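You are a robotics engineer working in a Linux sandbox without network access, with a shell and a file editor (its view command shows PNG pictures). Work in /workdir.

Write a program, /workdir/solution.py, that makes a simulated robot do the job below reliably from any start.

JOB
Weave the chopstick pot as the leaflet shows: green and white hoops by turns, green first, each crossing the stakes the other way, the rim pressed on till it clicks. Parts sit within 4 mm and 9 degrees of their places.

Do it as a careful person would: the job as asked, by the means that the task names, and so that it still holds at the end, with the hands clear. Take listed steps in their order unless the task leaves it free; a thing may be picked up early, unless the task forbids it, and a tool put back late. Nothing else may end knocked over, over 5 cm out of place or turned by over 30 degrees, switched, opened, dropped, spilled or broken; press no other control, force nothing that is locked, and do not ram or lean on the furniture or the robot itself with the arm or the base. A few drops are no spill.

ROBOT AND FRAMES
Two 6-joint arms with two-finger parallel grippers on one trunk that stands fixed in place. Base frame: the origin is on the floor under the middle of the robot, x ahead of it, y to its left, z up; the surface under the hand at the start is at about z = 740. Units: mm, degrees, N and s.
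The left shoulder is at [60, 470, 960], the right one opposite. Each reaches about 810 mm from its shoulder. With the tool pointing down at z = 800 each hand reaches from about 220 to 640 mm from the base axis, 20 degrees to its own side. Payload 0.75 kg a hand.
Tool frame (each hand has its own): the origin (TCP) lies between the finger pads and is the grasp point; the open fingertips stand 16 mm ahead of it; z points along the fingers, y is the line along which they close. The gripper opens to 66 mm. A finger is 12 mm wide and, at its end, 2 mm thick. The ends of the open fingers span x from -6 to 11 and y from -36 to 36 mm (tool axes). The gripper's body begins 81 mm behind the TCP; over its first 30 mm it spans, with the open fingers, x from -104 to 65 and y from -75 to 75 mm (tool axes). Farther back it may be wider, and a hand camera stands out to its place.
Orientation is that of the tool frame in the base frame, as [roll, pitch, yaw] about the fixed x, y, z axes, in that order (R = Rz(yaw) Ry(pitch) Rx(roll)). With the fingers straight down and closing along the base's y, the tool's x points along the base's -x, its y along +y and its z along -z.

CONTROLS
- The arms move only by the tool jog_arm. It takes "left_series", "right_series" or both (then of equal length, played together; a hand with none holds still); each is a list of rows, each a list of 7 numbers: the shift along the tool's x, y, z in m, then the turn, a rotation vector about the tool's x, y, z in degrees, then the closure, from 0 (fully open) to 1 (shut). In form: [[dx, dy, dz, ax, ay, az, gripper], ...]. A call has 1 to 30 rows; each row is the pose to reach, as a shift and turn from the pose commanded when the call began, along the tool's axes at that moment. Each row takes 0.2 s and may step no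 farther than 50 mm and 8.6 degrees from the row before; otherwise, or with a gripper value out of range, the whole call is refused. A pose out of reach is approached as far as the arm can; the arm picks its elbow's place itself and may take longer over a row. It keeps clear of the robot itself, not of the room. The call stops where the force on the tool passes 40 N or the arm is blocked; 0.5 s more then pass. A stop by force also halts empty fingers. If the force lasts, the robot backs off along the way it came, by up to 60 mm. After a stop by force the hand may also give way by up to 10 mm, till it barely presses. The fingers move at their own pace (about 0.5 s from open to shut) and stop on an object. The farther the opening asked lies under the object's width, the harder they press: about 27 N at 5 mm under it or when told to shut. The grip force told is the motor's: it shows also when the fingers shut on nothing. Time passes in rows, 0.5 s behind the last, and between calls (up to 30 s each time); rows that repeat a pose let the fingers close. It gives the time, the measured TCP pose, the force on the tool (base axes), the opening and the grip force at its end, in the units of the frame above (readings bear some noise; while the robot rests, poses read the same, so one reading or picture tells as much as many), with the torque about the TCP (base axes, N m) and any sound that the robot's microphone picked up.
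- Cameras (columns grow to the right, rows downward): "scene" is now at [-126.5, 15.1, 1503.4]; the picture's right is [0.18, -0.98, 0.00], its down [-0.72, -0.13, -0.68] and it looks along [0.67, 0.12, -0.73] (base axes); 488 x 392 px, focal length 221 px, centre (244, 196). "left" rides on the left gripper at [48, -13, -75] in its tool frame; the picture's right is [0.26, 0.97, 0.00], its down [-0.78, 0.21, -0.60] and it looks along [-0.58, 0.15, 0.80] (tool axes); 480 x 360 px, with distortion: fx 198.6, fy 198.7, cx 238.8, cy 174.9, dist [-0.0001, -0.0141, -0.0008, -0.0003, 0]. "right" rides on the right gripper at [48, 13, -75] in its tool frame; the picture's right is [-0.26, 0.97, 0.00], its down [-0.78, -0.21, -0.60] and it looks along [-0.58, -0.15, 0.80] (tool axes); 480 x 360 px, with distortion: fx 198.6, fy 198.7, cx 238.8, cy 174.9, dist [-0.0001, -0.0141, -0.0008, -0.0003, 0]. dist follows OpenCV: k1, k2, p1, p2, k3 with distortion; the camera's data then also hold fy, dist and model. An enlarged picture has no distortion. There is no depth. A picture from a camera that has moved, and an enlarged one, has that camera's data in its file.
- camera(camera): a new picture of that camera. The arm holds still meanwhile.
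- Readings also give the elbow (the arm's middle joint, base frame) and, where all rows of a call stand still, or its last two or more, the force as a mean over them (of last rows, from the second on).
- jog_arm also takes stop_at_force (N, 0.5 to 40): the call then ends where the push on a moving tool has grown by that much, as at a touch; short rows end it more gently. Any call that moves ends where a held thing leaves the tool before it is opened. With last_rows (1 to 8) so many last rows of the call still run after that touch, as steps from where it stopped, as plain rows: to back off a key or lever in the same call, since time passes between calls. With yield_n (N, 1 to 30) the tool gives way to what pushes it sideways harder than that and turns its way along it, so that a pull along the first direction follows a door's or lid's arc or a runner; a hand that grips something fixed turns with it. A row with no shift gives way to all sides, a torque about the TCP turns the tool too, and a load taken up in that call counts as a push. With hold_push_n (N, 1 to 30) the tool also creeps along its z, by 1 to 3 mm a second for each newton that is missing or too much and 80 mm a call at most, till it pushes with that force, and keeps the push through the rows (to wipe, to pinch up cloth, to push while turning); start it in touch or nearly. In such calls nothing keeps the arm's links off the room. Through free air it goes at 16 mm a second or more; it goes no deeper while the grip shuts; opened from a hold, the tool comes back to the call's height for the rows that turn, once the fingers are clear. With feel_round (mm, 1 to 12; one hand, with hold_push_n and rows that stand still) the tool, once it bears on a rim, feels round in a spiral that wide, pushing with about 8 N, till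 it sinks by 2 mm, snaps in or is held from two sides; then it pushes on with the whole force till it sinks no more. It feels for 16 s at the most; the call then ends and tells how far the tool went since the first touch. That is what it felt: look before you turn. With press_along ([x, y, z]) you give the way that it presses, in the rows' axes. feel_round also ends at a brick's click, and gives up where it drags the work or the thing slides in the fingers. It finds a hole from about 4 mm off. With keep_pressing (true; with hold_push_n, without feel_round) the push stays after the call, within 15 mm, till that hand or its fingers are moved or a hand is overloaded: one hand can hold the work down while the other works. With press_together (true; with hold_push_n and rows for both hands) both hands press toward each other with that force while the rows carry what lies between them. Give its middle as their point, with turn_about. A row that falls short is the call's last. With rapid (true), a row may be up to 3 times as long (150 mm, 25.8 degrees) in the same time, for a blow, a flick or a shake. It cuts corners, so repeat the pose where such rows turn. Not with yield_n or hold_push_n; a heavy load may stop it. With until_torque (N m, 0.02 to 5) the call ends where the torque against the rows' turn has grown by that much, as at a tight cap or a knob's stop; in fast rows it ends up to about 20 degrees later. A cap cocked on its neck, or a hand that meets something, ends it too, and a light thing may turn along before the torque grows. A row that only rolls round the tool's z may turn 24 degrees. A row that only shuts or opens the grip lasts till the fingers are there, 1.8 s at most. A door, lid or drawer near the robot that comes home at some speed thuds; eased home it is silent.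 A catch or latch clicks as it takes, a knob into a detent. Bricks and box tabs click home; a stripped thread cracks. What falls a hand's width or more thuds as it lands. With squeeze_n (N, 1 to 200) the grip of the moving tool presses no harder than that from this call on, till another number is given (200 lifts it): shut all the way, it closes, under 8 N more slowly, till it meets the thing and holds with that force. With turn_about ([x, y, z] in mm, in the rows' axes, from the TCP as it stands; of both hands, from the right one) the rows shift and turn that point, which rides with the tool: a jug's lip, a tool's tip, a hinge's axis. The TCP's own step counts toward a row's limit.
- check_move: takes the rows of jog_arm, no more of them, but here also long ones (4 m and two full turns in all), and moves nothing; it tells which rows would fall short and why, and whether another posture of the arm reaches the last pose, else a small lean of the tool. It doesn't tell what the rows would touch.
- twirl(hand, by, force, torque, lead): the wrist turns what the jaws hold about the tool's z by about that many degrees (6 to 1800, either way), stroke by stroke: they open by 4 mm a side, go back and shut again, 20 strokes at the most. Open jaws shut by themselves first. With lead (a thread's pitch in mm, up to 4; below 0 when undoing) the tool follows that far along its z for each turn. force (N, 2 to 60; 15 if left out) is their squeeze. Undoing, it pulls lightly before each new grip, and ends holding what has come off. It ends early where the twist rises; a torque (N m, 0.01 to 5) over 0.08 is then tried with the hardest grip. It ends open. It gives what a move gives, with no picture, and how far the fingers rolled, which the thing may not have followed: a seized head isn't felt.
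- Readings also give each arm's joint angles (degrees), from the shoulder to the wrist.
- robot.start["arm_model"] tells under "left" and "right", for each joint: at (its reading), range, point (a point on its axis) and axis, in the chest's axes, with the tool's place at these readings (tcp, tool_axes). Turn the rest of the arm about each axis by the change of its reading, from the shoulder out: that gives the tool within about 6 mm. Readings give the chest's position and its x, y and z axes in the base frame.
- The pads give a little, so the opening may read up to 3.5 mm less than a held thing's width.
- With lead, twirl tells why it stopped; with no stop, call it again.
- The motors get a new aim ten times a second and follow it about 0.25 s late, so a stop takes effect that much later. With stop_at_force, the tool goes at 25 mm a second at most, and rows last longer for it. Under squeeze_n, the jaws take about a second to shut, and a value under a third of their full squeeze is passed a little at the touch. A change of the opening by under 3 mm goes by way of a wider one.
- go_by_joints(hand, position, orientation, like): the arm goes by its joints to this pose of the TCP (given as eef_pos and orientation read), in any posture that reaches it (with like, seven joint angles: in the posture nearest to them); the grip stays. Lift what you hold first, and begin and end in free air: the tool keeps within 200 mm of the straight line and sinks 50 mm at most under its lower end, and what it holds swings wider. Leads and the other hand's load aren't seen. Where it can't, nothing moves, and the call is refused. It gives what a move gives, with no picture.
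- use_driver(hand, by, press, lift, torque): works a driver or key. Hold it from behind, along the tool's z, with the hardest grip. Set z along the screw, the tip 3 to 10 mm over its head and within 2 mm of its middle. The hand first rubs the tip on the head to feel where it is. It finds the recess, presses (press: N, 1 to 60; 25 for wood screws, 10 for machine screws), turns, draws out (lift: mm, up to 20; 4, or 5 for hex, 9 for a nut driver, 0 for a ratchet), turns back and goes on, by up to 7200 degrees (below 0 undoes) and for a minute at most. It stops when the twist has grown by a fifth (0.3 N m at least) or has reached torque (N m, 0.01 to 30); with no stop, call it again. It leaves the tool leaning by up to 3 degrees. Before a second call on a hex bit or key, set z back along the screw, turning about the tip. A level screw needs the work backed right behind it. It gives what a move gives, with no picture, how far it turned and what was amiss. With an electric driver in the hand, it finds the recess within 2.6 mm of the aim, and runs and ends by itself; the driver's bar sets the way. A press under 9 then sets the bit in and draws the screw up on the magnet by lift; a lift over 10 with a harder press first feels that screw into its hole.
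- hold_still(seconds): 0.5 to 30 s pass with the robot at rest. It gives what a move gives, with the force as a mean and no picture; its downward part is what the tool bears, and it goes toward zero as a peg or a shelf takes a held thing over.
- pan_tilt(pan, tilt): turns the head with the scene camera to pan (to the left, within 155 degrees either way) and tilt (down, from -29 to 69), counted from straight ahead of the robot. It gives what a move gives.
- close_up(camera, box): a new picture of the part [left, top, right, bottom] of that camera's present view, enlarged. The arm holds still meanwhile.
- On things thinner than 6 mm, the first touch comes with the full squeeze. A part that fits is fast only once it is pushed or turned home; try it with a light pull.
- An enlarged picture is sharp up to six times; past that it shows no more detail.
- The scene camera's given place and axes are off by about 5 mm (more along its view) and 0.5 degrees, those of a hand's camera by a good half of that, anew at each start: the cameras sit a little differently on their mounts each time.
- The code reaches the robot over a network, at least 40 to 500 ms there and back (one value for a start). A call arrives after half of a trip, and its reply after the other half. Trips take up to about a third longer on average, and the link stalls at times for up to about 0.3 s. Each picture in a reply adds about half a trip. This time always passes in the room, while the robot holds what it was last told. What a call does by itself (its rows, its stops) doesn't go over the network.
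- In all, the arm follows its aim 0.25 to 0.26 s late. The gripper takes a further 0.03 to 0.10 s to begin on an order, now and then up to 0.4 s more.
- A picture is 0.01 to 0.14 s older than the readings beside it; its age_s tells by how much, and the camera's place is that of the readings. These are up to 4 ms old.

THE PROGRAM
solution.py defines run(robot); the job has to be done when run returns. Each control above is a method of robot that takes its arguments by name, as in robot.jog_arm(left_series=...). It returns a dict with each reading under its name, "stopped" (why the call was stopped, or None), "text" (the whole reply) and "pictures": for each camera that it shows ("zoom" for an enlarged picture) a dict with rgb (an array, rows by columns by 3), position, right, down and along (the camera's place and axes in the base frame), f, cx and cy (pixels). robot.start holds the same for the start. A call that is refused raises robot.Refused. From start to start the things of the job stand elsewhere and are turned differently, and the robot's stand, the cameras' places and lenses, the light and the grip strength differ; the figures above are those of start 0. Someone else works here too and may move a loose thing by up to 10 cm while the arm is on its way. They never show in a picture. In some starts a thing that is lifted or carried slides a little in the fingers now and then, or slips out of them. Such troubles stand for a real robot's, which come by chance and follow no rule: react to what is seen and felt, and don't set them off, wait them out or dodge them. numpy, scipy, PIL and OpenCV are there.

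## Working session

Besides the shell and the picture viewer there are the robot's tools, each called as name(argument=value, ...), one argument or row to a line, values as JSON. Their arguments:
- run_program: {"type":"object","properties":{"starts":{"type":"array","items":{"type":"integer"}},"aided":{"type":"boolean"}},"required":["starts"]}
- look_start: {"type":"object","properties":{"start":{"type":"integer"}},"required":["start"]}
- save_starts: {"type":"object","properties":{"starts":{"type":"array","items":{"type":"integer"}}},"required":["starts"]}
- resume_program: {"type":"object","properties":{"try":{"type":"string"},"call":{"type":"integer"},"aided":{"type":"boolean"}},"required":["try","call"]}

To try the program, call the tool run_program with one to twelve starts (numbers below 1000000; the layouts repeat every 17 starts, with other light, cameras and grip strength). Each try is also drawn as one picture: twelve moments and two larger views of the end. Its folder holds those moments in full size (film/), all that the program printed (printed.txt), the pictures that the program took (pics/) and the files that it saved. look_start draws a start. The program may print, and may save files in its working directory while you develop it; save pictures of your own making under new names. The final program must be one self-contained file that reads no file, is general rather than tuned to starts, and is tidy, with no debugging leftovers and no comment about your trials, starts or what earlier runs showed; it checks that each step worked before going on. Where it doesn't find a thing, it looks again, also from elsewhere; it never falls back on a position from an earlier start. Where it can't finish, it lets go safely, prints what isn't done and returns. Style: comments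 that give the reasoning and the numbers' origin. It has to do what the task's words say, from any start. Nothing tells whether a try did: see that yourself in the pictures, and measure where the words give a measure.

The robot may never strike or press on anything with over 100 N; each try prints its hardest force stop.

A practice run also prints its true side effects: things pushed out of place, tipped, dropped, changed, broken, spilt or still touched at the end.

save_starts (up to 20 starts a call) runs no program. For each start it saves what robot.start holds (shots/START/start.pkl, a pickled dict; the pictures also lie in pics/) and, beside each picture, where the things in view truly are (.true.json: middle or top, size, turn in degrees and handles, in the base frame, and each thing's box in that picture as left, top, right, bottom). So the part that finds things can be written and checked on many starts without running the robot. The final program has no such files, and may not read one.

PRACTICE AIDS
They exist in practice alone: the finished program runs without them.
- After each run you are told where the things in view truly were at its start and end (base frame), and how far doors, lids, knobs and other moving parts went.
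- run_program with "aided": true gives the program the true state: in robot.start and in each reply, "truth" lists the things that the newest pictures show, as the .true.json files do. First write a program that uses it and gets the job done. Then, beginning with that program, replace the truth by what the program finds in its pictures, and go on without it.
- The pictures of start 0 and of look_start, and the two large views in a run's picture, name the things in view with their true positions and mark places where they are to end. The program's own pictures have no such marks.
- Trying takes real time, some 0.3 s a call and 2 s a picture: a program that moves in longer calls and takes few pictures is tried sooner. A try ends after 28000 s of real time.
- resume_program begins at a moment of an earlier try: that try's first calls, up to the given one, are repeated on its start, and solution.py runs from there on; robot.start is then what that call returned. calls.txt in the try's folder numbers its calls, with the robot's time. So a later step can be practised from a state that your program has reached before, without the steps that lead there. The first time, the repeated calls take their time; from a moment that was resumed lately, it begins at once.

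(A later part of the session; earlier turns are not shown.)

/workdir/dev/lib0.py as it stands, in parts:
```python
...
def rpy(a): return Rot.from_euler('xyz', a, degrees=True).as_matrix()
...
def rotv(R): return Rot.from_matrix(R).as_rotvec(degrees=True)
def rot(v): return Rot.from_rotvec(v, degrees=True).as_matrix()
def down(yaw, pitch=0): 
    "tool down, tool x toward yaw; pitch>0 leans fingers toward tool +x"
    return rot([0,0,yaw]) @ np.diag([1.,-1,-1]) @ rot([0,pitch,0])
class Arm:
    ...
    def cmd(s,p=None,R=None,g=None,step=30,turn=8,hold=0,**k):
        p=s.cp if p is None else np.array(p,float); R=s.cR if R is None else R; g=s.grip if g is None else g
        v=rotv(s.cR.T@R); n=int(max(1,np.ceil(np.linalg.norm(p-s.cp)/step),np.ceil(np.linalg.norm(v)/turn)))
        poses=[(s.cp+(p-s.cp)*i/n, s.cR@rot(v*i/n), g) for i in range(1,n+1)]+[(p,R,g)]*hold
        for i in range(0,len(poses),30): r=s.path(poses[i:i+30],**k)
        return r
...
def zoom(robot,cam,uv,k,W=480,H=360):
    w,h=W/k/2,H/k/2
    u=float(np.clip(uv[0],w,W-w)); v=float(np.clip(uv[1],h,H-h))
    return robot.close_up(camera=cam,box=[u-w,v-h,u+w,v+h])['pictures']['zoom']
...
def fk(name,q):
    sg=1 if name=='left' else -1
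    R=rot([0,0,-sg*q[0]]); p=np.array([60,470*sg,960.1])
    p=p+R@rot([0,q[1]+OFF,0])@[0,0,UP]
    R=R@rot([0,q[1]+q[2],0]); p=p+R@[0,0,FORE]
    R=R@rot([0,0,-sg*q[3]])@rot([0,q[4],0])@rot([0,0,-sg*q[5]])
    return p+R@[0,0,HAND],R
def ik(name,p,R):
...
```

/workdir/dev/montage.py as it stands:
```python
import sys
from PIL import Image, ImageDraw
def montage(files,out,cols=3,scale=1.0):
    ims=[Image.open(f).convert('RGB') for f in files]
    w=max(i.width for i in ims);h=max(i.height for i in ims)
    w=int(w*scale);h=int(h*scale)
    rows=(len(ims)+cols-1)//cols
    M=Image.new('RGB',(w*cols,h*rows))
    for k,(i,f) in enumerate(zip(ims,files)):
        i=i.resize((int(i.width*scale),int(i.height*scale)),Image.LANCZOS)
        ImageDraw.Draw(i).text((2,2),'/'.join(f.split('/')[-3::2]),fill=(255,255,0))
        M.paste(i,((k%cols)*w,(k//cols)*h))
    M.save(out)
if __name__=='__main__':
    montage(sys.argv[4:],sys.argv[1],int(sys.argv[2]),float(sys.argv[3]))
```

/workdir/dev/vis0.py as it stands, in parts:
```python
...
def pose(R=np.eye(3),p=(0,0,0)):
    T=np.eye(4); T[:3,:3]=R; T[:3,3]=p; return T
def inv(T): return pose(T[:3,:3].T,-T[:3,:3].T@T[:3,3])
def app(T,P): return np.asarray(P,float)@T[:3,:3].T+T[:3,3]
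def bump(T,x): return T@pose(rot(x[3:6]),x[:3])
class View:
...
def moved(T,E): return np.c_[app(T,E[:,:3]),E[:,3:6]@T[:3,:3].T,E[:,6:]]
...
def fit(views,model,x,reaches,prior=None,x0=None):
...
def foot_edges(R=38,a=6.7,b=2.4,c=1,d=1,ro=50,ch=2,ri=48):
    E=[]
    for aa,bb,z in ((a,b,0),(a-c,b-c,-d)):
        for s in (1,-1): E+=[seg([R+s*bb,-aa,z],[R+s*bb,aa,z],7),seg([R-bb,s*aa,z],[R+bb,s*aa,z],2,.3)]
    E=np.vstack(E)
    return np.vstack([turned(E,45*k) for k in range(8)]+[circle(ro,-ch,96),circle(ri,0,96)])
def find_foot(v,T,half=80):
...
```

```bash
cd /workdir; cat > dev/arm1.py <<'EOF'
from scipy.optimize import least_squares
def FK(name,q):
    p,R=fk(name,q); return pose(R,p)
def IK(name,T): return ik(name,T[:3,3],T[:3,:3])
class Arm2:
    def __init__(s,robot,name):
        s.robot,s.name=robot,name; s.read(robot.start)
        s.mount=inv(FK(name,s.q))@View(robot.start['pictures'][name]).T
        s.cal=np.zeros(12); s.cmd=FK(name,s.q); s.grip=0.
        s.lag=np.array([[-.23,-.65,-.45,-.3,-.45,-.4],[.23,1.75,.65,.5,.45,.4]])
        s.log=[]
    def read(s,r):
        n=s.name; s.r=r; s.q=ik(n,r[n+'_eef_pos'],rpy(r[n+'_orientation']))
        s.F=np.array(r[n+'_contact_force']); s.w=r[n+'_gripper_width']; return r
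    def true(s,q=None): return FK(s.name,(s.q if q is None else q)+s.cal[:6])
    def solve(s,T):
        q=IK(s.name,T); return None if q is None else q-s.cal[:6]
    def eye(s): return bump(s.mount,s.cal[6:])
    def look(s,P,k):
        c=app(inv(s.true()@s.eye()),P); uv=[238.8+198.6*c[0]/c[2],174.9+198.6*c[1]/c[2]]
        pic=zoom(s.robot,s.name,uv,k); v=View(pic)
        v.q=IK(s.name,v.T@inv(s.mount)); v.tool=s.true(v.q); v.T=v.tool@s.eye(); v.C=v.T[:3,3]
        return v
    def send(s,Q,grips=None,**k):
        grips=[s.grip]*len(Q) if grips is None else grips
        for i in range(0,len(Q),30):
            rows=[]
            for q,g in zip(Q[i:i+30],grips[i:i+30]):
                T=FK(s.name,q); D=inv(s.cmd)@T; rows.append([*map(float,D[:3,3]/1000),*map(float,rotv(D[:3,:3])),float(g)])
            r=s.read(s.robot.jog_arm(**{s.name+'_series':rows},**k)); s.cmd=T; s.grip=g
            if r['stopped']:
                print('STOPPED',r['stopped']); s.cmd=FK(s.name,s.q-s.lag.mean(0)); break
        return r
    def move(s,T,step=30,hold=1,learn=True,**k):
        goal=s.solve(T); q0=s.q; A=s.true()
        span=max(np.linalg.norm(T[:3,3]-A[:3,3])/step,np.linalg.norm(rotv(A[:3,:3].T@T[:3,:3]))/5.,abs(goal-q0).max()/6.)
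        n=int(np.ceil(span*1.25+.01)); path=[q0]
        for t in np.arange(1,n+1)/n:
            t=.5*t+.5*(.5-.5*np.cos(np.pi*t))
            z=A[:3,2]*(1-t)+T[:3,2]*t; z/=np.linalg.norm(z); x=np.cross([0,1,0],z); x/=np.linalg.norm(x)
            q=s.solve(pose(np.c_[x,np.cross(z,x),z],A[:3,3]*(1-t)+T[:3,3]*t)); q[5]=q0[5]*(1-t)+goal[5]*t
            path.append(q)
        path=np.array(path); d=np.diff(path,axis=0)
        way=np.sign(d)*(abs(goal-q0)>.03)
        lag=s.lag.mean(0)-way*(s.lag[1]-s.lag[0])/2
        Q=[q0-lag[0]]+list(path[1:]-lag); Q+=[Q[-1]]*hold
        rows=[]; last=s.cmd
        for q in Q:
            T2=FK(s.name,q); D=inv(last)@T2; m=int(np.ceil(max(np.linalg.norm(D[:3,3])/48,np.linalg.norm(rotv(D[:3,:3]))/8.3,1e-6)))
            ql=IK(s.name,last) if not rows else rows[-1]
            rows+=[ql+(q-ql)*(i+1)/m for i in range(m)]; last=T2
        r=s.send(rows,**k)
        err=s.q-goal
        if learn and not r['stopped']:
            for j in range(6):
                if way[-1,j]:
                    i=int(way[-1,j]<0); s.lag[i,j]+=.8*err[j]; s.lag[1-i,j]+=.3*err[j]
        s.log.append((q0,goal,s.q,way[-1],s.lag.copy()))
        return r
    def settle(s,T,point=(0,0,0),tol=.4,n=5,**k):
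        out=[]
        for i in range(n):
            s.move(T,**k); e=app(s.true(),point)-app(T,point); out.append(e)
            if np.hypot(*e[:2])<tol and abs(e[2])<3*tol: break
        return out
    def jaws(s,width,n=3,**k):
        q=s.q-s.lag.mean(0)
        return s.send([q]*n,[float(np.clip(1-width/66,0,1))]*n,**k)
FOOT=foot_edges(38,6.75,2.37,1,1.2,50,2,48)
def fit_foot(v,T,reaches=(8,6,4,3,2,2,1.5,1.5)):
    x,q=fit([v],lambda x:[moved(bump(T,x),FOOT)],np.zeros(6),reaches); return bump(T,x),q
def calibrate(L,foot):
    az=np.degrees(np.arctan2(foot[1]-470,foot[0]-60))+180
    obs=[]; F=pose(p=foot)
    for dy,pit,dz in ((0,0,160),(90,0,160),(0,-15,100),(-90,0,160)):
        R=down(az+dy,pit); L.move(pose(R,foot-R[:,2]*dz))
        v=L.look(F[:3,3],3 if dz>120 else 2.2)
        if not obs: F,m=find_foot(v,F,70)
        F,q=fit_foot(v,F); print('cal',F[:3,3],rotv(F[:3,:3]),q['share'])
        obs.append((v.q,inv(v.T)@F))
        def res(x):
            out=[]
            for q,z in obs:
                G=FK(L.name,q+x[:6])@bump(L.mount,x[6:12])@z
                out.append(np.r_[(G[:3,3]-[x[12],x[13],766])/.2,rotv(rot([0,0,-x[14]])@G[:3,:3])/.05])
            return np.r_[np.ravel(out),x[:6]/2,x[6:9]/2,x[9:12]/.3,(x[12:14]-foot[:2])/.3]
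        x=least_squares(res,np.r_[L.cal,F[:2,3],rotv(F[:3,:3])[2]]).x; L.cal=x[:12]; F=pose(rot([0,0,x[14]]),[x[12],x[13],766])
    print('cal',x)
    return F
EOF
cat > dev/e4.py <<'EOF'
def run(robot):
    t0=time.time()
    L=Arm2(robot,'left'); Rr=Arm2(robot,'right')
    tr=robot.start['truth']
    foot=np.array([t for t in tr if 'foot' in t['name']][0]['centre'])+[0,0,13]
    Rr.move(pose(down(180),[330,-350,1000]))
    F=calibrate(L,foot)
    az=np.degrees(np.arctan2(foot[1]-470,foot[0]-60))+180
    rng=np.random.default_rng(0)
    T=pose(down(az),foot+[0,0,160])
    for i in range(8):
        T=pose(down(az+rng.uniform(-20,20)),foot+[0,0,165]+rng.uniform(-20,20,3))
        e=L.settle(T,[0,0,135],tol=.3); print('settle',*e)
        T=T@pose(p=[0,0,4]); L.move(T); print('   down4',app(L.true(),[0,0,135])-app(T,[0,0,135]),L.lag.ravel())
    # fingers
    L.move(pose(down(az),foot+[0,0,60]))
    for w in (66,30,0):
        L.jaws(w); print('w',L.w); robot.camera(camera='left'); L.look(app(L.true(),[0,0,10]),6 if w<40 else 2.5)
    # slide the foot
    L.jaws(50)
    L.settle(pose(down(az),foot+[0,0,22]))
    L.move(pose(down(az),foot+[0,0,8]),step=4,learn=False); print('press',L.true()[:3,3]-foot,L.F)
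    d=np.array([np.cos(np.radians(az)),np.sin(np.radians(az)),0])*30
    L.move(pose(down(az),foot+[0,0,8]+d),step=8,learn=False); print('drag',L.true()[:3,3]-foot,d,L.F)
    L.move(pose(down(az),foot+[0,0,150]+d),learn=False)
    v=L.look(foot+d,2); F2,m=find_foot(v,pose(p=foot+d),70); F2,q=fit_foot(v,F2); print('foot moved',F2[:3,3]-F[:3,3],rotv(F2[:3,:3]),q['share'])
    st=max([t for t in tr if 'stake' in t['name']],key=lambda t:t['centre'][1])
    top=np.array(st['centre'])+[0,0,76]; R=down(st['yaw']+270)
    L.jaws(20)
    L.move(pose(R,top+[0,0,60])); print(L.settle(pose(R,top+[0,0,35])))
    robot.camera(camera='left'); L.look(top,3)
    print(L.settle(pose(R,top+[0,0,-12]),step=15)); L.look(top,3)
    L.jaws(0,5); print('grip',L.w); L.look(top,3)
    L.move(pose(R,top+[0,0,40]),step=15); print(L.w,L.F)
    L.move(pose(R,top+[0,0,150]))
    robot.camera(camera='left'); L.look(app(L.true(),[0,0,60]),2.5); L.look(app(L.true(),[0,0,135]),6); L.look(app(L.true(),[0,0,0]),5)
    L.move(pose(down(180),[400,60,1050]))
    P=app(L.true(),[0,0,135]); Rq=down(-90,-50); Rr.move(pose(Rq,P+[0,-110,20]))
    robot.camera(camera='right'); Rr.look(P,6)
    Rr.move(pose(down(-90,-65),P+[0,-130,110])); Rr.look(app(L.true(),[0,0,-20]),2.5)
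    L.move(pose(down(90),[400,60,1050])); Rr.look(app(L.true(),[0,0,-20]),2.5)
    Rr.move(pose(Rq,P+[0,-110,20])); Rr.look(P,6)
    pickle.dump((L.log,L.cal,L.mount),open('log.pkl','wb'))
    print('real',time.time()-t0, t0)
EOF
cat dev/lib0.py dev/vis0.py dev/arm1.py dev/e4.py > solution.py
```

```text
(no output)
```

run_program(
  starts=[3,8],
  aided=true,
)

```text
start 3: the program crashed; ended at 158 s after 94 calls; force stops 0; side effects: pot stake is still touched; picture: runs/007_start3/film.png
truly, at the start (base frame, mm): wooden pot foot middle [465.0, 210.0, 753.0], turned 4.0 degrees; bamboo stake middle [331.0, 222.0, 821.0], turned -115.0 degrees; bamboo stake middle [321.0, 200.0, 821.0], turned -115.0 degrees; bamboo stake middle [307.0, 172.0, 821.0], turned -115.0 degrees; bamboo stake middle [297.0, 149.0, 821.0], turned -115.0 degrees; bamboo stake middle [284.0, 121.0, 821.0], turned -115.0 degrees; bamboo stake middle [273.0, 99.0, 821.0], turned -115.0 degrees; bamboo stake middle [262.0, 73.0, 821.0], turned -115.0 degrees; bamboo stake middle [248.0, 45.0, 821.0], turned -115.0 degrees; strap hoop middle [260.0, 345.0, 747.0], turned -77.0 degrees; strap hoop middle [293.0, -44.0, 747.0], turned -84.0 degrees; strap hoop middle [310.0, 471.0, 747.0], turned 74.0 degrees; strap hoop middle [274.0, -171.0, 747.0], turned -36.0 degrees; strap hoop middle [450.0, 367.0, 747.0], turned 12.0 degrees; strap hoop middle [412.0, -49.0, 747.0], turned 170.0 degrees; strap hoop middle [575.0, 571.0, 747.0], turned -77.0 degrees
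truly, at the end (base frame, mm): wooden pot foot middle [451.0, 221.0, 753.0], turned 8.0 degrees; bamboo stake middle [334.0, 223.0, 983.0], turned -115.0 degrees; bamboo stake middle [319.0, 197.0, 821.0], turned -115.0 degrees; bamboo stake middle [307.0, 171.0, 821.0], turned -115.0 degrees; bamboo stake middle [297.0, 149.0, 821.0], turned -115.0 degrees; bamboo stake middle [284.0, 121.0, 821.0], turned -115.0 degrees; bamboo stake middle [273.0, 98.0, 821.0], turned -115.0 degrees; bamboo stake middle [262.0, 73.0, 821.0], turned -115.0 degrees; bamboo stake middle [248.0, 45.0, 821.0], turned -115.0 degrees; strap hoop middle [260.0, 345.0, 747.0], turned -77.0 degrees; strap hoop middle [293.0, -44.0, 747.0], turned -84.0 degrees; strap hoop middle [310.0, 471.0, 747.0], turned 74.0 degrees; strap hoop middle [274.0, -171.0, 747.0], turned -36.0 degrees; strap hoop middle [450.0, 367.0, 747.0], turned 12.0 degrees; strap hoop middle [412.0, -49.0, 747.0], turned 170.0 degrees; strap hoop middle [575.0, 571.0, 747.0], turned -77.0 degrees
 -0.02 -0.69] [-3.43  1.73 -2.05] [ 1.88 -0.65  1.99]
   down4 [ 1.35 -1.23 -0.11] [-0.14 -0.38 -0.06  0.15 -0.28 -0.08  0.24  1.67  0.17  0.29  0.03  0.08]
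settle [1.75 0.51 3.47] [0.32 0.03 0.25] [-1.55  0.06 -0.71] [ 2.11 -1.29  0.34] [-1.34  0.36 -0.52]
   down4 [-1.42  0.75  0.97] [-0.18 -0.7  -0.07  0.33 -0.09 -0.21  0.04  1.55  0.04  0.41  0.25 -0.02]
settle [ 1.57 -2.06  0.61] [-1.16 -0.55  0.05] [-0.11  0.25  0.25]
   down4 [ 0.71 -0.19 -0.76] [ 0.1  -0.76  0.04  0.17 -0.21 -0.18  0.28  1.54  0.08  0.19 -0.27 -0.04]
settle [-2.36  3.08 -4.77] [-0.69  1.61 -1.08] [ 1.64 -1.06  3.48] [ 0.67 -0.15  0.99] [ 0.32  0.05 -0.01]
   down4 [ 0.98 -0.79  1.48] [-0.15 -0.7  -0.08  0.17 -0.24 -0.23  0.18  1.57  0.05  0.18  0.09 -0.06]
settle [0.74 0.06 0.41] [-0.79 -0.21 -0.17] [ 0.96 -0.1  -0.01] [-2.88  0.74  0.44] [-1.24  0.65 -2.69]
   down4 [-0.94  0.67 -1.79] [-0.2  -0.59 -0.03  0.3  -0.18 -0.15  0.08  1.64  0.55  0.3   0.11 -0.05]
settle [ 0.6  -0.63  1.16] [ 1.7  -0.51  2.75] [-0.66  0.34 -2.62] [ 0.19 -0.01  0.36]
   down4 [ 1.43 -0.4   1.24] [-0.18 -0.55 -0.28  0.3  -0.06 -0.31  0.11  1.56  0.23  0.28  0.04 -0.07]
settle [-2.95  3.2  -1.42] [ 0.44 -1.34  0.25] [ 0.73 -0.08  0.56] [ 0.03  0.5  -0.44] [ 0.5  -0.73 -0.83]
   down4 [-0.5  -0.76  0.74] [-0.12 -0.67 -0.13  0.15 -0.06 -0.13  0.11  1.67  0.35  0.19  0.06  0.01]
w 65.9
w 30.1
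w 0.0
press [-0.5  -0.26 14.23] [-1.5  2.2 16.5]
drag [-23.37  14.4   14.62] [-25.25  16.21   0.  ] [14.3 -8.5 -0.6]
foot moved [-13.91  10.64   0.07] [ 0.17 -0.13  8.57] 0.7645833333333333
[array([-0.97,  1.45, -2.04]), array([0.03, 0.54, 0.87]), array([ 0.26, -0.23, -0.15])]
[array([-0.22, -0.49,  0.19]), array([ 0.21, -0.89,  0.1 ]), array([-0.4 , -0.25,  0.14]), array([-0.2 , -0.15,  0.24])]
grip 1.5
1.5 [ 0.7 -0.3 -9.5]
Traceback (most recent call last):
  File "solution.py", line 292, in run
    L.move(pose(down(180),[400,60,1050]))
    ~~~~~~^^^^^^^^^^^^^^^^^^^^^^^^^^^^^^^
  File "solution.py", line 202, in move
    span=max(np.linalg.norm(T[:3,3]-A[:3,3])/step,np.linalg.norm(rotv(A[:3,:3].T@T[:3,:3]))/5.,abs(goal-q0).max()/6.)
                                                                                                   ~~~~^~~
TypeError: unsupported operand type(s) for -: 'NoneType' and 'float'

start 8: the program crashed; ended at 145 s after 94 calls; force stops 0; side effects: none; picture: runs/007_start8/film.png
truly, at the start (base frame, mm): wooden pot foot middle [404.0, 167.0, 753.0], turned 152.0 degrees; bamboo stake middle [250.0, 304.0, 821.0], turned -99.0 degrees; bamboo stake middle [246.0, 280.0, 821.0], turned -99.0 degrees; bamboo stake middle [241.0, 249.0, 821.0], turned -99.0 degrees; bamboo stake middle [237.0, 225.0, 821.0], turned -99.0 degrees; bamboo stake middle [232.0, 194.0, 821.0], turned -99.0 degrees; bamboo stake middle [228.0, 170.0, 821.0], turned -99.0 degrees; bamboo stake middle [223.0, 142.0, 821.0], turned -99.0 degrees; bamboo stake middle [218.0, 111.0, 821.0], turned -99.0 degrees; strap hoop middle [250.0, 431.0, 747.0], turned -109.0 degrees; strap hoop middle [259.0, 0.0, 747.0], turned -90.0 degrees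; strap hoop middle [250.0, 642.0, 747.0], turned -157.0 degrees; strap hoop middle [246.0, -212.0, 747.0], turned -113.0 degrees; strap hoop middle [400.0, 341.0, 747.0], turned 136.0 degrees; strap hoop middle [380.0, 18.0, 747.0], turned 149.0 degrees; strap hoop middle [412.0, 532.0, 747.0], turned -43.0 degrees
truly, at the end (base frame, mm): wooden pot foot middle [404.0, 167.0, 753.0], turned 152.0 degrees; bamboo stake middle [250.0, 304.0, 821.0], turned -99.0 degrees; bamboo stake middle [246.0, 280.0, 821.0], turned -99.0 degrees; bamboo stake middle [241.0, 249.0, 821.0], turned -99.0 degrees; bamboo stake middle [237.0, 225.0, 821.0], turned -99.0 degrees; bamboo stake middle [232.0, 194.0, 821.0], turned -99.0 degrees; bamboo stake middle [228.0, 170.0, 821.0], turned -99.0 degrees; bamboo stake middle [223.0, 142.0, 821.0], turned -99.0 degrees; bamboo stake middle [218.0, 111.0, 821.0], turned -99.0 degrees; strap hoop middle [250.0, 431.0, 747.0], turned -109.0 degrees; strap hoop middle [259.0, 0.0, 747.0], turned -90.0 degrees; strap hoop middle [250.0, 642.0, 747.0], turned -157.0 degrees; strap hoop middle [246.0, -212.0, 747.0], turned -113.0 degrees; strap hoop middle [400.0, 341.0, 747.0], turned 136.0 degrees; strap hoop middle [380.0, 18.0, 747.0], turned 149.0 degrees; strap hoop middle [412.0, 532.0, 747.0], turned -43.0 degrees
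[ 0.12 -0.81 -1.31] [-0.29 -0.63 -0.25  0.02 -0.25 -0.36  0.08  1.44  0.41  0.23  0.13  0.12]
settle [-0.45  0.44  1.09] [-0.91 -0.02 -0.7 ] [-0.19  0.41 -1.07] [ 0.67 -0.19  1.22] [ 0.44 -1.3   1.01]
   down4 [ 0.44 -0.4  -0.91] [-0.14 -0.61 -0.39 -0.06 -0.3  -0.33  0.19  1.42  0.38  0.13  0.3   0.05]
settle [-0.13 -0.77  0.46] [-0.43  0.16  0.09] [0.85 1.2  0.17] [1.6  0.15 0.36] [ 0.4  -1.03  0.27]
   down4 [-0.8   0.15 -0.21] [-0.31 -0.71 -0.45 -0.21 -0.34 -0.47  0.09  1.38  0.41  0.23  0.45  0.33]
settle [-1.13  0.5  -1.25] [-0.19 -0.09  2.32] [ 1.68  0.19 -1.52] [-0.12 -0.49 -1.21] [-1.82  0.36  0.76]
   down4 [1.35 0.19 0.74] [-0.25 -0.59 -0.48 -0.1   0.03 -0.28  0.02  1.43  0.3   0.21  0.31  0.15]
settle [ 0.17 -0.36 -0.38] [ 0.1  -0.56 -0.28] [-0.44 -0.4  -0.18] [0.68 0.87 0.22] [-1.32 -1.57  0.02]
   down4 [1.05 1.4  0.4 ] [-0.13 -0.71 -0.26 -0.15 -0.34 -0.2   0.03  1.25  0.59  0.06  0.06 -0.01]
settle [-1.57 -1.87  0.17] [0.99 0.01 0.4 ] [ 0.01  0.56 -0.49] [ 0.07  0.95 -0.07] [-0.19  0.83  0.07]
   down4 [-0.27 -0.07  0.25] [-0.22 -0.64 -0.37 -0.09 -0.15 -0.26  0.03  1.28  0.56  0.19  0.4   0.03]
settle [ 0.92 -0.53  0.68] [-0.26 -0.28 -0.67] [-0.18  0.24 -0.65]
   down4 [-0.42  0.58  0.07] [-0.23 -0.62 -0.34 -0.14 -0.16 -0.26  0.02  1.35  0.58  0.1   0.34 -0.1 ]
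w 66.1
w 29.8
w 0.0
press [-0.26  0.57  7.78] [ 1.7 -1.7  6.1]
drag [-23.61  20.51   8.78] [-22.51  19.83   0.  ] [10.6 -9.2 -5.5]
foot moved [ 7.51 -8.6   5.11] [ 1.35  3.31 15.77] 0.78125
[array([-0.34,  1.05, -0.23]), array([ 0.6 ,  0.12, -1.42]), array([ 0.56, -0.08,  1.54]), array([ 0.24, -0.52,  0.94]), array([ 0.49,  0.23, -0.12])]
[array([-0.46, -0.3 ,  0.7 ]), array([ 0.48, -0.03, -1.03]), array([-0.47,  0.45,  0.34]), array([ 0.03,  0.26, -0.77])]
grip 0.0
0.0 [  0.2  -3.8 -10.3]
Traceback (most recent call last):
  File "solution.py", line 292, in run
    L.move(pose(down(180),[400,60,1050]))
    ~~~~~~^^^^^^^^^^^^^^^^^^^^^^^^^^^^^^^
  File "solution.py", line 202, in move
    span=max(np.linalg.norm(T[:3,3]-A[:3,3])/step,np.linalg.norm(rotv(A[:3,:3].T@T[:3,:3]))/5.,abs(goal-q0).max()/6.)
                                                                                                   ~~~~^~~
TypeError: unsupported operand type(s) for -: 'NoneType' and 'float'
```

```bash
cd /workdir; ls runs; cat runs/007_start3/printed.txt; tail -12 runs/008_start8/printed.txt
```

```text
002_start1
003_start0
004_start0
005_start0
006_start3
007_start3
007_start8
cal [471.5  210.09 762.85] [ 1.36 -1.56  3.02] 0.9541666666666667
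cal [464.18 211.41 765.95] [-0.51  0.1   4.56] 0.9604166666666667
cal [466.1  209.19 765.9 ] [-0.02 -0.25  4.13] 0.9479166666666666
cal [464.52 209.93 766.01] [0.11 0.06 4.46] 0.94375
cal [ -1.     0.26  -0.39   1.85   1.     0.1    0.87  -0.1   -3.93  -0.22  -0.18  -0.16 464.93 210.04   4.59]
settle [0.38 0.84 0.12] [-0.44  0.94 -0.27] [ 1.06 -0.43  0.22] [-0.97  0.69 -1.37] [-0.02 -0.26  0.53]
   down4 [ 1.43 -0.96  1.61] [-0.2  -0.36 -0.5   0.15 -0.29 -0.17  0.1   1.58 -0.04  0.31  0.35  0.04]
settle [-2.14  0.24 -2.68] [-0.95  0.05  0.22] [ 0.52 -0.02 -0.69] [-3.43  1.73 -2.05] [ 1.88 -0.65  1.99]
   down4 [ 1.35 -1.23 -0.11] [-0.14 -0.38 -0.06  0.15 -0.28 -0.08  0.24  1.67  0.17  0.29  0.03  0.08]
settle [1.75 0.51 3.47] [0.32 0.03 0.25] [-1.55  0.06 -0.71] [ 2.11 -1.29  0.34] [-1.34  0.36 -0.52]
   down4 [-1.42  0.75  0.97] [-0.18 -0.7  -0.07  0.33 -0.09 -0.21  0.04  1.55  0.04  0.41  0.25 -0.02]
settle [ 1.57 -2.06  0.61] [-1.16 -0.55  0.05] [-0.11  0.25  0.25]
   down4 [ 0.71 -0.19 -0.76] [ 0.1  -0.76  0.04  0.17 -0.21 -0.18  0.28  1.54  0.08  0.19 -0.27 -0.04]
settle [-2.36  3.08 -4.77] [-0.69  1.61 -1.08] [ 1.64 -1.06  3.48] [ 0.67 -0.15  0.99] [ 0.32  0.05 -0.01]
   down4 [ 0.98 -0.79  1.48] [-0.15 -0.7  -0.08  0.17 -0.24 -0.23  0.18  1.57  0.05  0.18  0.09 -0.06]
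settle [0.74 0.06 0.41] [-0.79 -0.21 -0.17] [ 0.96 -0.1  -0.01] [-2.88  0.74  0.44] [-1.24  0.65 -2.69]
   down4 [-0.94  0.67 -1.79] [-0.2  -0.59 -0.03  0.3  -0.18 -0.15  0.08  1.64  0.55  0.3   0.11 -0.05]
settle [ 0.6  -0.63  1.16] [ 1.7  -0.51  2.75] [-0.66  0.34 -2.62] [ 0.19 -0.01  0.36]
   down4 [ 1.43 -0.4   1.24] [-0.18 -0.55 -0.28  0.3  -0.06 -0.31  0.11  1.56  0.23  0.28  0.04 -0.07]
settle [-2.95  3.2  -1.42] [ 0.44 -1.34  0.25] [ 0.73 -0.08  0.56] [ 0.03  0.5  -0.44] [ 0.5  -0.73 -0.83]
   down4 [-0.5  -0.76  0.74] [-0.12 -0.67 -0.13  0.15 -0.06 -0.13  0.11  1.67  0.35  0.19  0.06  0.01]
w 65.9
w 30.1
w 0.0
press [-0.5  -0.26 14.23] [-1.5  2.2 16.5]
drag [-23.37  14.4   14.62] [-25.25  16.21   0.  ] [14.3 -8.5 -0.6]
foot moved [-13.91  10.64   0.07] [ 0.17 -0.13  8.57] 0.7645833333333333
[array([-0.97,  1.45, -2.04]), array([0.03, 0.54, 0.87]), array([ 0.26, -0.23, -0.15])]
[array([-0.22, -0.49,  0.19]), array([ 0.21, -0.89,  0.1 ]), array([-0.4 , -0.25,  0.14]), array([-0.2 , -0.15,  0.24])]
grip 1.5
1.5 [ 0.7 -0.3 -9.5]
Traceback (most recent call last):
  File "solution.py", line 292, in run
    L.move(pose(down(180),[400,60,1050]))
    ~~~~~~^^^^^^^^^^^^^^^^^^^^^^^^^^^^^^^
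  File "solution.py", line 202, in move
    span=max(np.linalg.norm(T[:3,3]-A[:3,3])/step,np.linalg.norm(rotv(A[:3,:3].T@T[:3,:3]))/5.,abs(goal-q0).max()/6.)
                                                                                                   ~~~~^~~
TypeError: unsupported operand type(s) for -: 'NoneType' and 'float'tail: cannot open 'runs/008_start8/printed.txt' for reading: No such file or directory
```

```bash
cd /workdir; head -6 runs/007_start8/printed.txt; stat -c '%y %n' runs/007_start*/pics/000_left.png runs/007_start*/printed.txt runs/007_start*/solution.py; python3 dev/montage.py /tmp/m.png 4 1 $(ls runs/007_start3/pics/*.png | tail -15) $(ls runs/007_start8/pics/*.png | tail -7 | head -1)
cat > dev/e5.py <<'EOF'
def run(robot):
    L=Arm2(robot,'left'); Rr=Arm2(robot,'right')
    rec=[]
    jog=robot.jog_arm
    class Rb:
        start=robot.start
        def jog_arm(s,**k):
            r=jog(**k); rec.append((k,{a:b for a,b in r.items() if a not in('pictures','truth')})); return r
    L.robot=Rb()
    Rr.move(pose(down(180),[330,-350,1000]))
    L.move(pose(down(150),[450,250,940]))
    q=IK('left',L.cmd); st=np.array([.05,.25,.1,.07,.08,.08])
    for s in [1]*14+[-1]*22+[1]*22:
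        q=q+s*st; L.send([q])
    rng=np.random.default_rng(0); c=L.q-L.lag.mean(0)
    for i in range(50):
        q=c+rng.choice([-1,1],6)*((L.lag[1]-L.lag[0])/2+rng.uniform(-.15,.25,6))
        L.send([q]*(1+i%3))
    for d in ([0,0,-60],[0,0,60],[0,0,-60],[0,0,60],[-60,0,0],[60,0,0],[0,60,0],[0,-60,0]):
        T=L.cmd.copy()
        L.send([IK('left',pose(T[:3,:3],T[:3,3]+np.array(d)*t)) for t in (.25,.5,.75,1)]); L.send([IK('left',L.cmd)])
    pickle.dump((rec,{a:b for a,b in robot.start.items() if a!='pictures'}),open('log.pkl','wb'))
EOF
cat dev/lib0.py dev/vis0.py dev/arm1.py dev/e5.py > solution.py
```

```text
cal [411.33 171.43 764.09] [ 1.69 -2.49 21.22] 0.8833333333333333
cal [403.3  166.36 766.1 ] [-9.76 -2.1  21.52] 0.41875
cal [405.54 165.66 763.88] [-0.2  -5.4  15.45] 0.3145833333333333
cal [405.45 166.32 769.17] [-8.16 -6.44 27.21] 0.3375
cal [ -0.96  13.68 -17.7    2.5   15.08  -6.92  14.78  -9.39 -27.37  -6.31  -3.13  -2.49 403.87 167.11  14.83]
settle [-0.74 -1.69 -1.67] [-0.59 -0.61  0.6 ] [-0.38 -0.33  0.71] [1.64 0.82 0.58] [-0.18  1.11 -1.04]
1970-01-01 00:00:00.000000000 +0000 runs/007_start3/pics/000_left.png
1970-01-01 00:00:00.000000000 +0000 runs/007_start8/pics/000_left.png
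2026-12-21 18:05:39.787112301 +0000 runs/007_start3/printed.txt
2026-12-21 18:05:28.579111915 +0000 runs/007_start8/printed.txt
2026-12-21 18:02:38.895106067 +0000 runs/007_start3/solution.py
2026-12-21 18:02:39.043650680 +0000 runs/007_start8/solution.py
```

View /tmp/m.png

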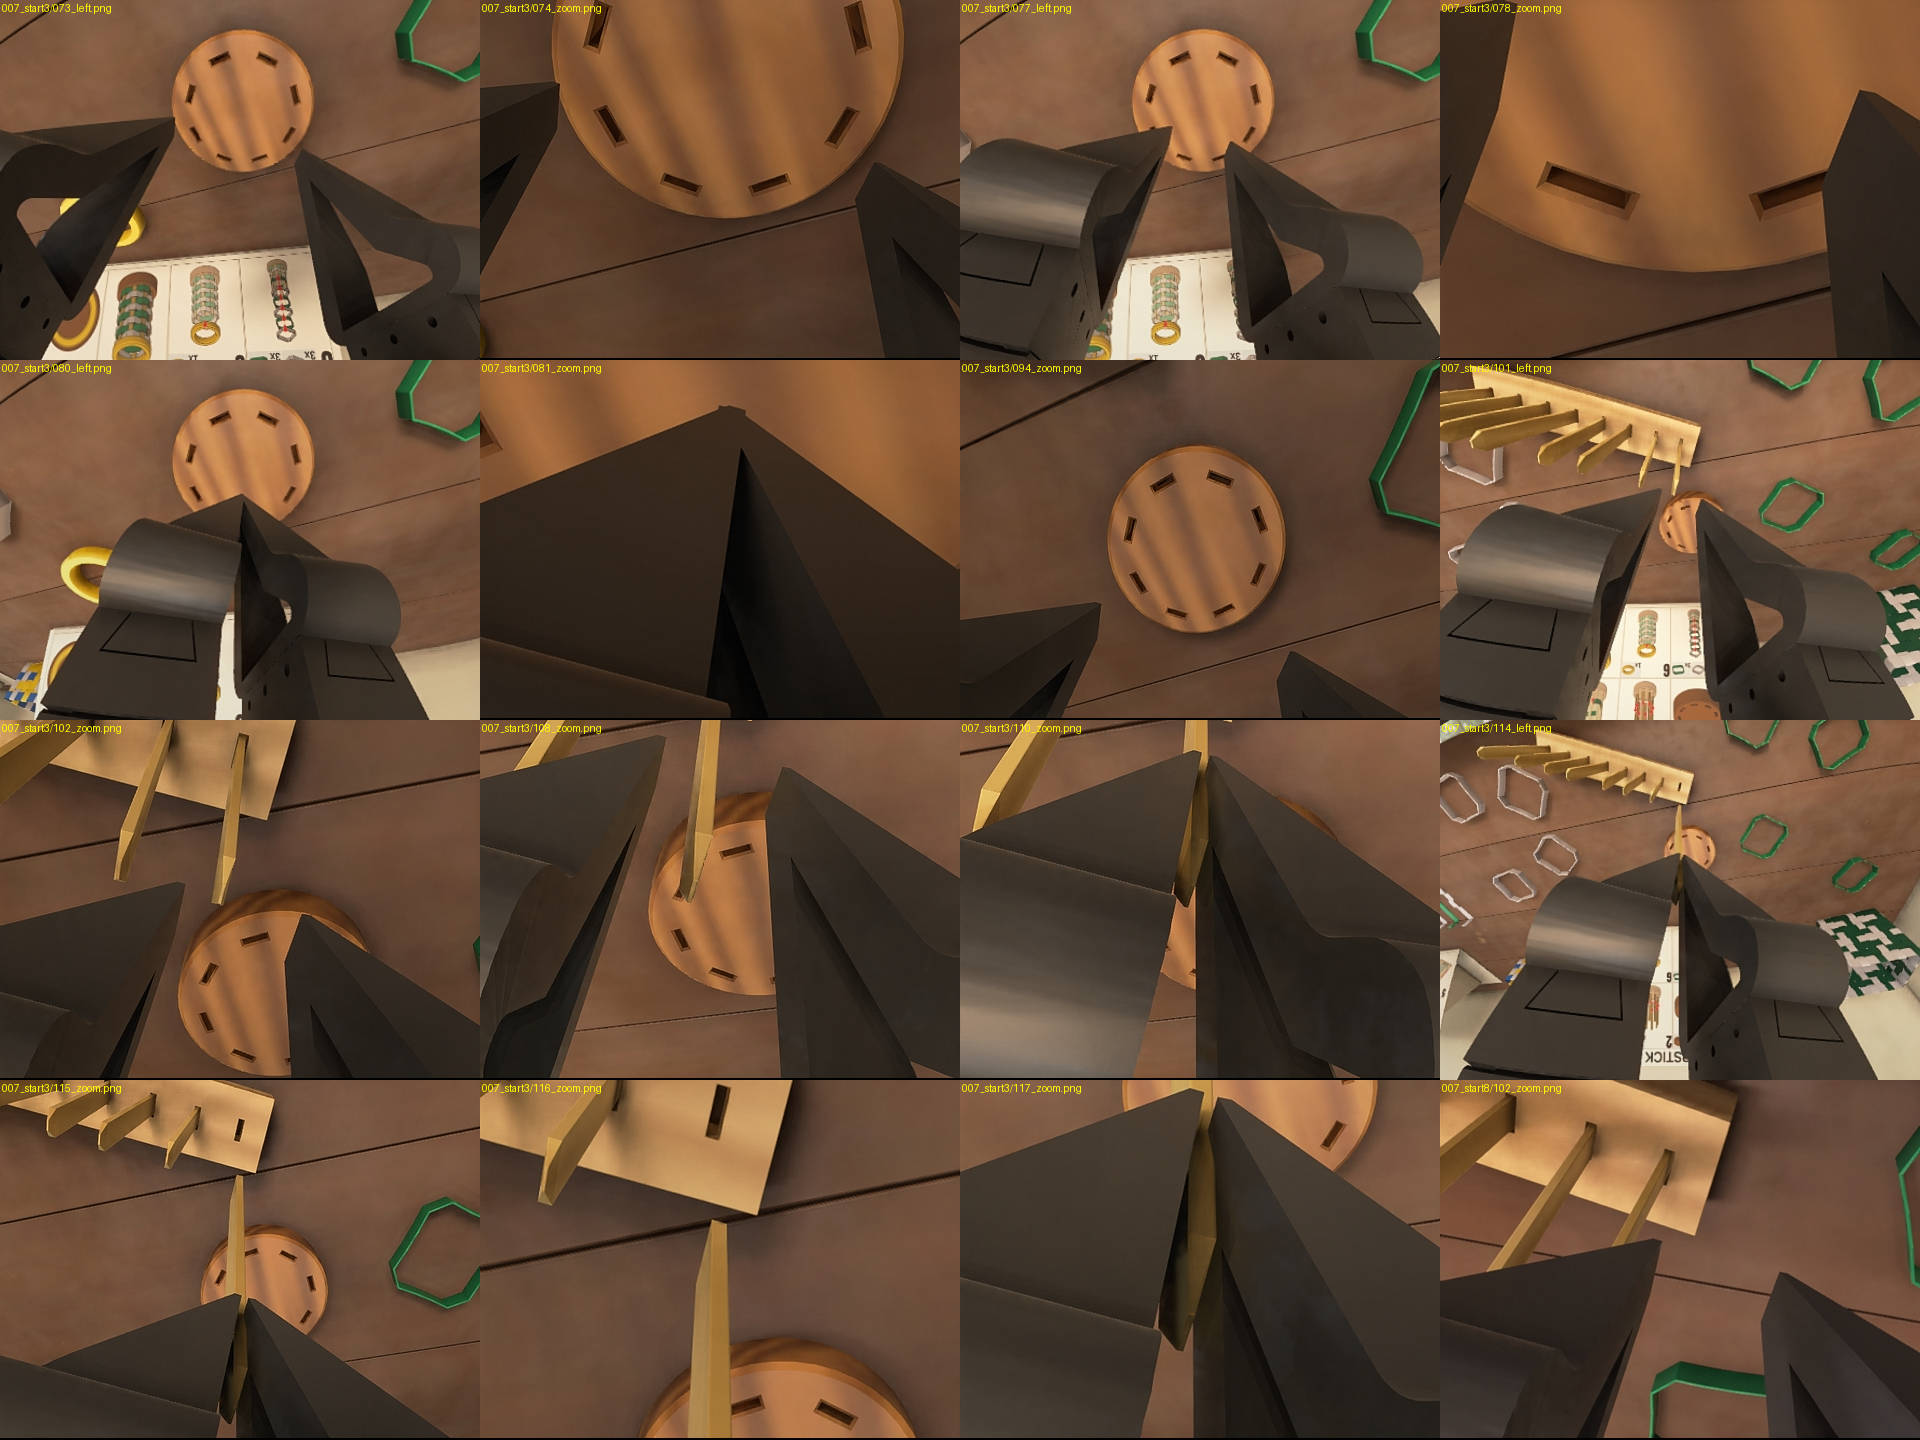

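run_program(
  starts=[3,8,14],
)

```text
start 3: the program ran to its end; ended at 155 s after 126 calls; force stops 0; side effects: none; picture: runs/008_start3/film.png
truly, at the start (base frame, mm): wooden pot foot middle [465.0, 210.0, 753.0], turned 4.0 degrees; bamboo stake middle [331.0, 222.0, 821.0], turned -115.0 degrees; bamboo stake middle [321.0, 200.0, 821.0], turned -115.0 degrees; bamboo stake middle [307.0, 172.0, 821.0], turned -115.0 degrees; bamboo stake middle [297.0, 149.0, 821.0], turned -115.0 degrees; bamboo stake middle [284.0, 121.0, 821.0], turned -115.0 degrees; bamboo stake middle [273.0, 99.0, 821.0], turned -115.0 degrees; bamboo stake middle [262.0, 73.0, 821.0], turned -115.0 degrees; bamboo stake middle [248.0, 45.0, 821.0], turned -115.0 degrees; strap hoop middle [260.0, 345.0, 747.0], turned -77.0 degrees; strap hoop middle [293.0, -44.0, 747.0], turned -84.0 degrees; strap hoop middle [310.0, 471.0, 747.0], turned 74.0 degrees; strap hoop middle [274.0, -171.0, 747.0], turned -36.0 degrees; strap hoop middle [450.0, 367.0, 747.0], turned 12.0 degrees; strap hoop middle [412.0, -49.0, 747.0], turned 170.0 degrees; strap hoop middle [575.0, 571.0, 747.0], turned -77.0 degrees
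truly, at the end (base frame, mm): wooden pot foot middle [465.0, 210.0, 753.0], turned 4.0 degrees; bamboo stake middle [331.0, 222.0, 821.0], turned -115.0 degrees; bamboo stake middle [321.0, 200.0, 821.0], turned -115.0 degrees; bamboo stake middle [307.0, 172.0, 821.0], turned -115.0 degrees; bamboo stake middle [297.0, 149.0, 821.0], turned -115.0 degrees; bamboo stake middle [284.0, 121.0, 821.0], turned -115.0 degrees; bamboo stake middle [273.0, 99.0, 821.0], turned -115.0 degrees; bamboo stake middle [262.0, 73.0, 821.0], turned -115.0 degrees; bamboo stake middle [248.0, 45.0, 821.0], turned -115.0 degrees; strap hoop middle [260.0, 345.0, 747.0], turned -77.0 degrees; strap hoop middle [293.0, -44.0, 747.0], turned -84.0 degrees; strap hoop middle [310.0, 471.0, 747.0], turned 74.0 degrees; strap hoop middle [274.0, -171.0, 747.0], turned -36.0 degrees; strap hoop middle [450.0, 367.0, 747.0], turned 12.0 degrees; strap hoop middle [412.0, -49.0, 747.0], turned 170.0 degrees; strap hoop middle [575.0, 571.0, 747.0], turned -77.0 degrees

start 8: the program ran to its end; ended at 137 s after 126 calls; force stops 0; side effects: none; picture: runs/008_start8/film.png
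truly, at the start (base frame, mm): wooden pot foot middle [404.0, 167.0, 753.0], turned 152.0 degrees; bamboo stake middle [250.0, 304.0, 821.0], turned -99.0 degrees; bamboo stake middle [246.0, 280.0, 821.0], turned -99.0 degrees; bamboo stake middle [241.0, 249.0, 821.0], turned -99.0 degrees; bamboo stake middle [237.0, 225.0, 821.0], turned -99.0 degrees; bamboo stake middle [232.0, 194.0, 821.0], turned -99.0 degrees; bamboo stake middle [228.0, 170.0, 821.0], turned -99.0 degrees; bamboo stake middle [223.0, 142.0, 821.0], turned -99.0 degrees; bamboo stake middle [218.0, 111.0, 821.0], turned -99.0 degrees; strap hoop middle [250.0, 431.0, 747.0], turned -109.0 degrees; strap hoop middle [259.0, 0.0, 747.0], turned -90.0 degrees; strap hoop middle [250.0, 642.0, 747.0], turned -157.0 degrees; strap hoop middle [246.0, -212.0, 747.0], turned -113.0 degrees; strap hoop middle [400.0, 341.0, 747.0], turned 136.0 degrees; strap hoop middle [380.0, 18.0, 747.0], turned 149.0 degrees; strap hoop middle [412.0, 532.0, 747.0], turned -43.0 degrees
truly, at the end (base frame, mm): wooden pot foot middle [404.0, 167.0, 753.0], turned 152.0 degrees; bamboo stake middle [250.0, 304.0, 821.0], turned -99.0 degrees; bamboo stake middle [246.0, 280.0, 821.0], turned -99.0 degrees; bamboo stake middle [241.0, 249.0, 821.0], turned -99.0 degrees; bamboo stake middle [237.0, 225.0, 821.0], turned -99.0 degrees; bamboo stake middle [232.0, 194.0, 821.0], turned -99.0 degrees; bamboo stake middle [228.0, 170.0, 821.0], turned -99.0 degrees; bamboo stake middle [223.0, 142.0, 821.0], turned -99.0 degrees; bamboo stake middle [218.0, 111.0, 821.0], turned -99.0 degrees; strap hoop middle [250.0, 431.0, 747.0], turned -109.0 degrees; strap hoop middle [259.0, 0.0, 747.0], turned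 -90.0 degrees; strap hoop middle [250.0, 642.0, 747.0], turned -157.0 degrees; strap hoop middle [246.0, -212.0, 747.0], turned -113.0 degrees; strap hoop middle [400.0, 341.0, 747.0], turned 136.0 degrees; strap hoop middle [380.0, 18.0, 747.0], turned 149.0 degrees; strap hoop middle [412.0, 532.0, 747.0], turned -43.0 degrees

start 14: the program ran to its end; ended at 167 s after 126 calls; force stops 0; side effects: none; picture: runs/008_start14/film.png
truly, at the start (base frame, mm): wooden pot foot middle [454.0, 93.0, 753.0], turned 69.0 degrees; bamboo stake middle [275.0, 176.0, 821.0], turned -90.0 degrees; bamboo stake middle [275.0, 152.0, 821.0], turned -90.0 degrees; bamboo stake middle [275.0, 120.0, 821.0], turned -90.0 degrees; bamboo stake middle [275.0, 96.0, 821.0], turned -90.0 degrees; bamboo stake middle [275.0, 64.0, 821.0], turned -90.0 degrees; bamboo stake middle [275.0, 40.0, 821.0], turned -90.0 degrees; bamboo stake middle [275.0, 12.0, 821.0], turned -90.0 degrees; bamboo stake middle [275.0, -20.0, 821.0], turned -90.0 degrees; strap hoop middle [296.0, 299.0, 747.0], turned -151.0 degrees; strap hoop middle [269.0, -121.0, 747.0], turned 82.0 degrees; strap hoop middle [361.0, 463.0, 747.0], turned -20.0 degrees; strap hoop middle [335.0, -252.0, 747.0], turned -20.0 degrees; strap hoop middle [454.0, 247.0, 747.0], turned -171.0 degrees; strap hoop middle [423.0, -129.0, 747.0], turned 16.0 degrees; strap hoop middle [482.0, 373.0, 747.0], turned 11.0 degrees
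truly, at the end (base frame, mm): wooden pot foot middle [454.0, 93.0, 753.0], turned 69.0 degrees; bamboo stake middle [275.0, 176.0, 821.0], turned -90.0 degrees; bamboo stake middle [275.0, 152.0, 821.0], turned -90.0 degrees; bamboo stake middle [275.0, 120.0, 821.0], turned -90.0 degrees; bamboo stake middle [275.0, 96.0, 821.0], turned -90.0 degrees; bamboo stake middle [275.0, 64.0, 821.0], turned -90.0 degrees; bamboo stake middle [275.0, 40.0, 821.0], turned -90.0 degrees; bamboo stake middle [275.0, 12.0, 821.0], turned -90.0 degrees; bamboo stake middle [275.0, -20.0, 821.0], turned -90.0 degrees; strap hoop middle [296.0, 299.0, 747.0], turned -151.0 degrees; strap hoop middle [269.0, -121.0, 747.0], turned 82.0 degrees; strap hoop middle [361.0, 463.0, 747.0], turned -20.0 degrees; strap hoop middle [335.0, -252.0, 747.0], turned -20.0 degrees; strap hoop middle [454.0, 247.0, 747.0], turned -171.0 degrees; strap hoop middle [423.0, -129.0, 747.0], turned 16.0 degrees; strap hoop middle [482.0, 373.0, 747.0], turned 11.0 degrees
```

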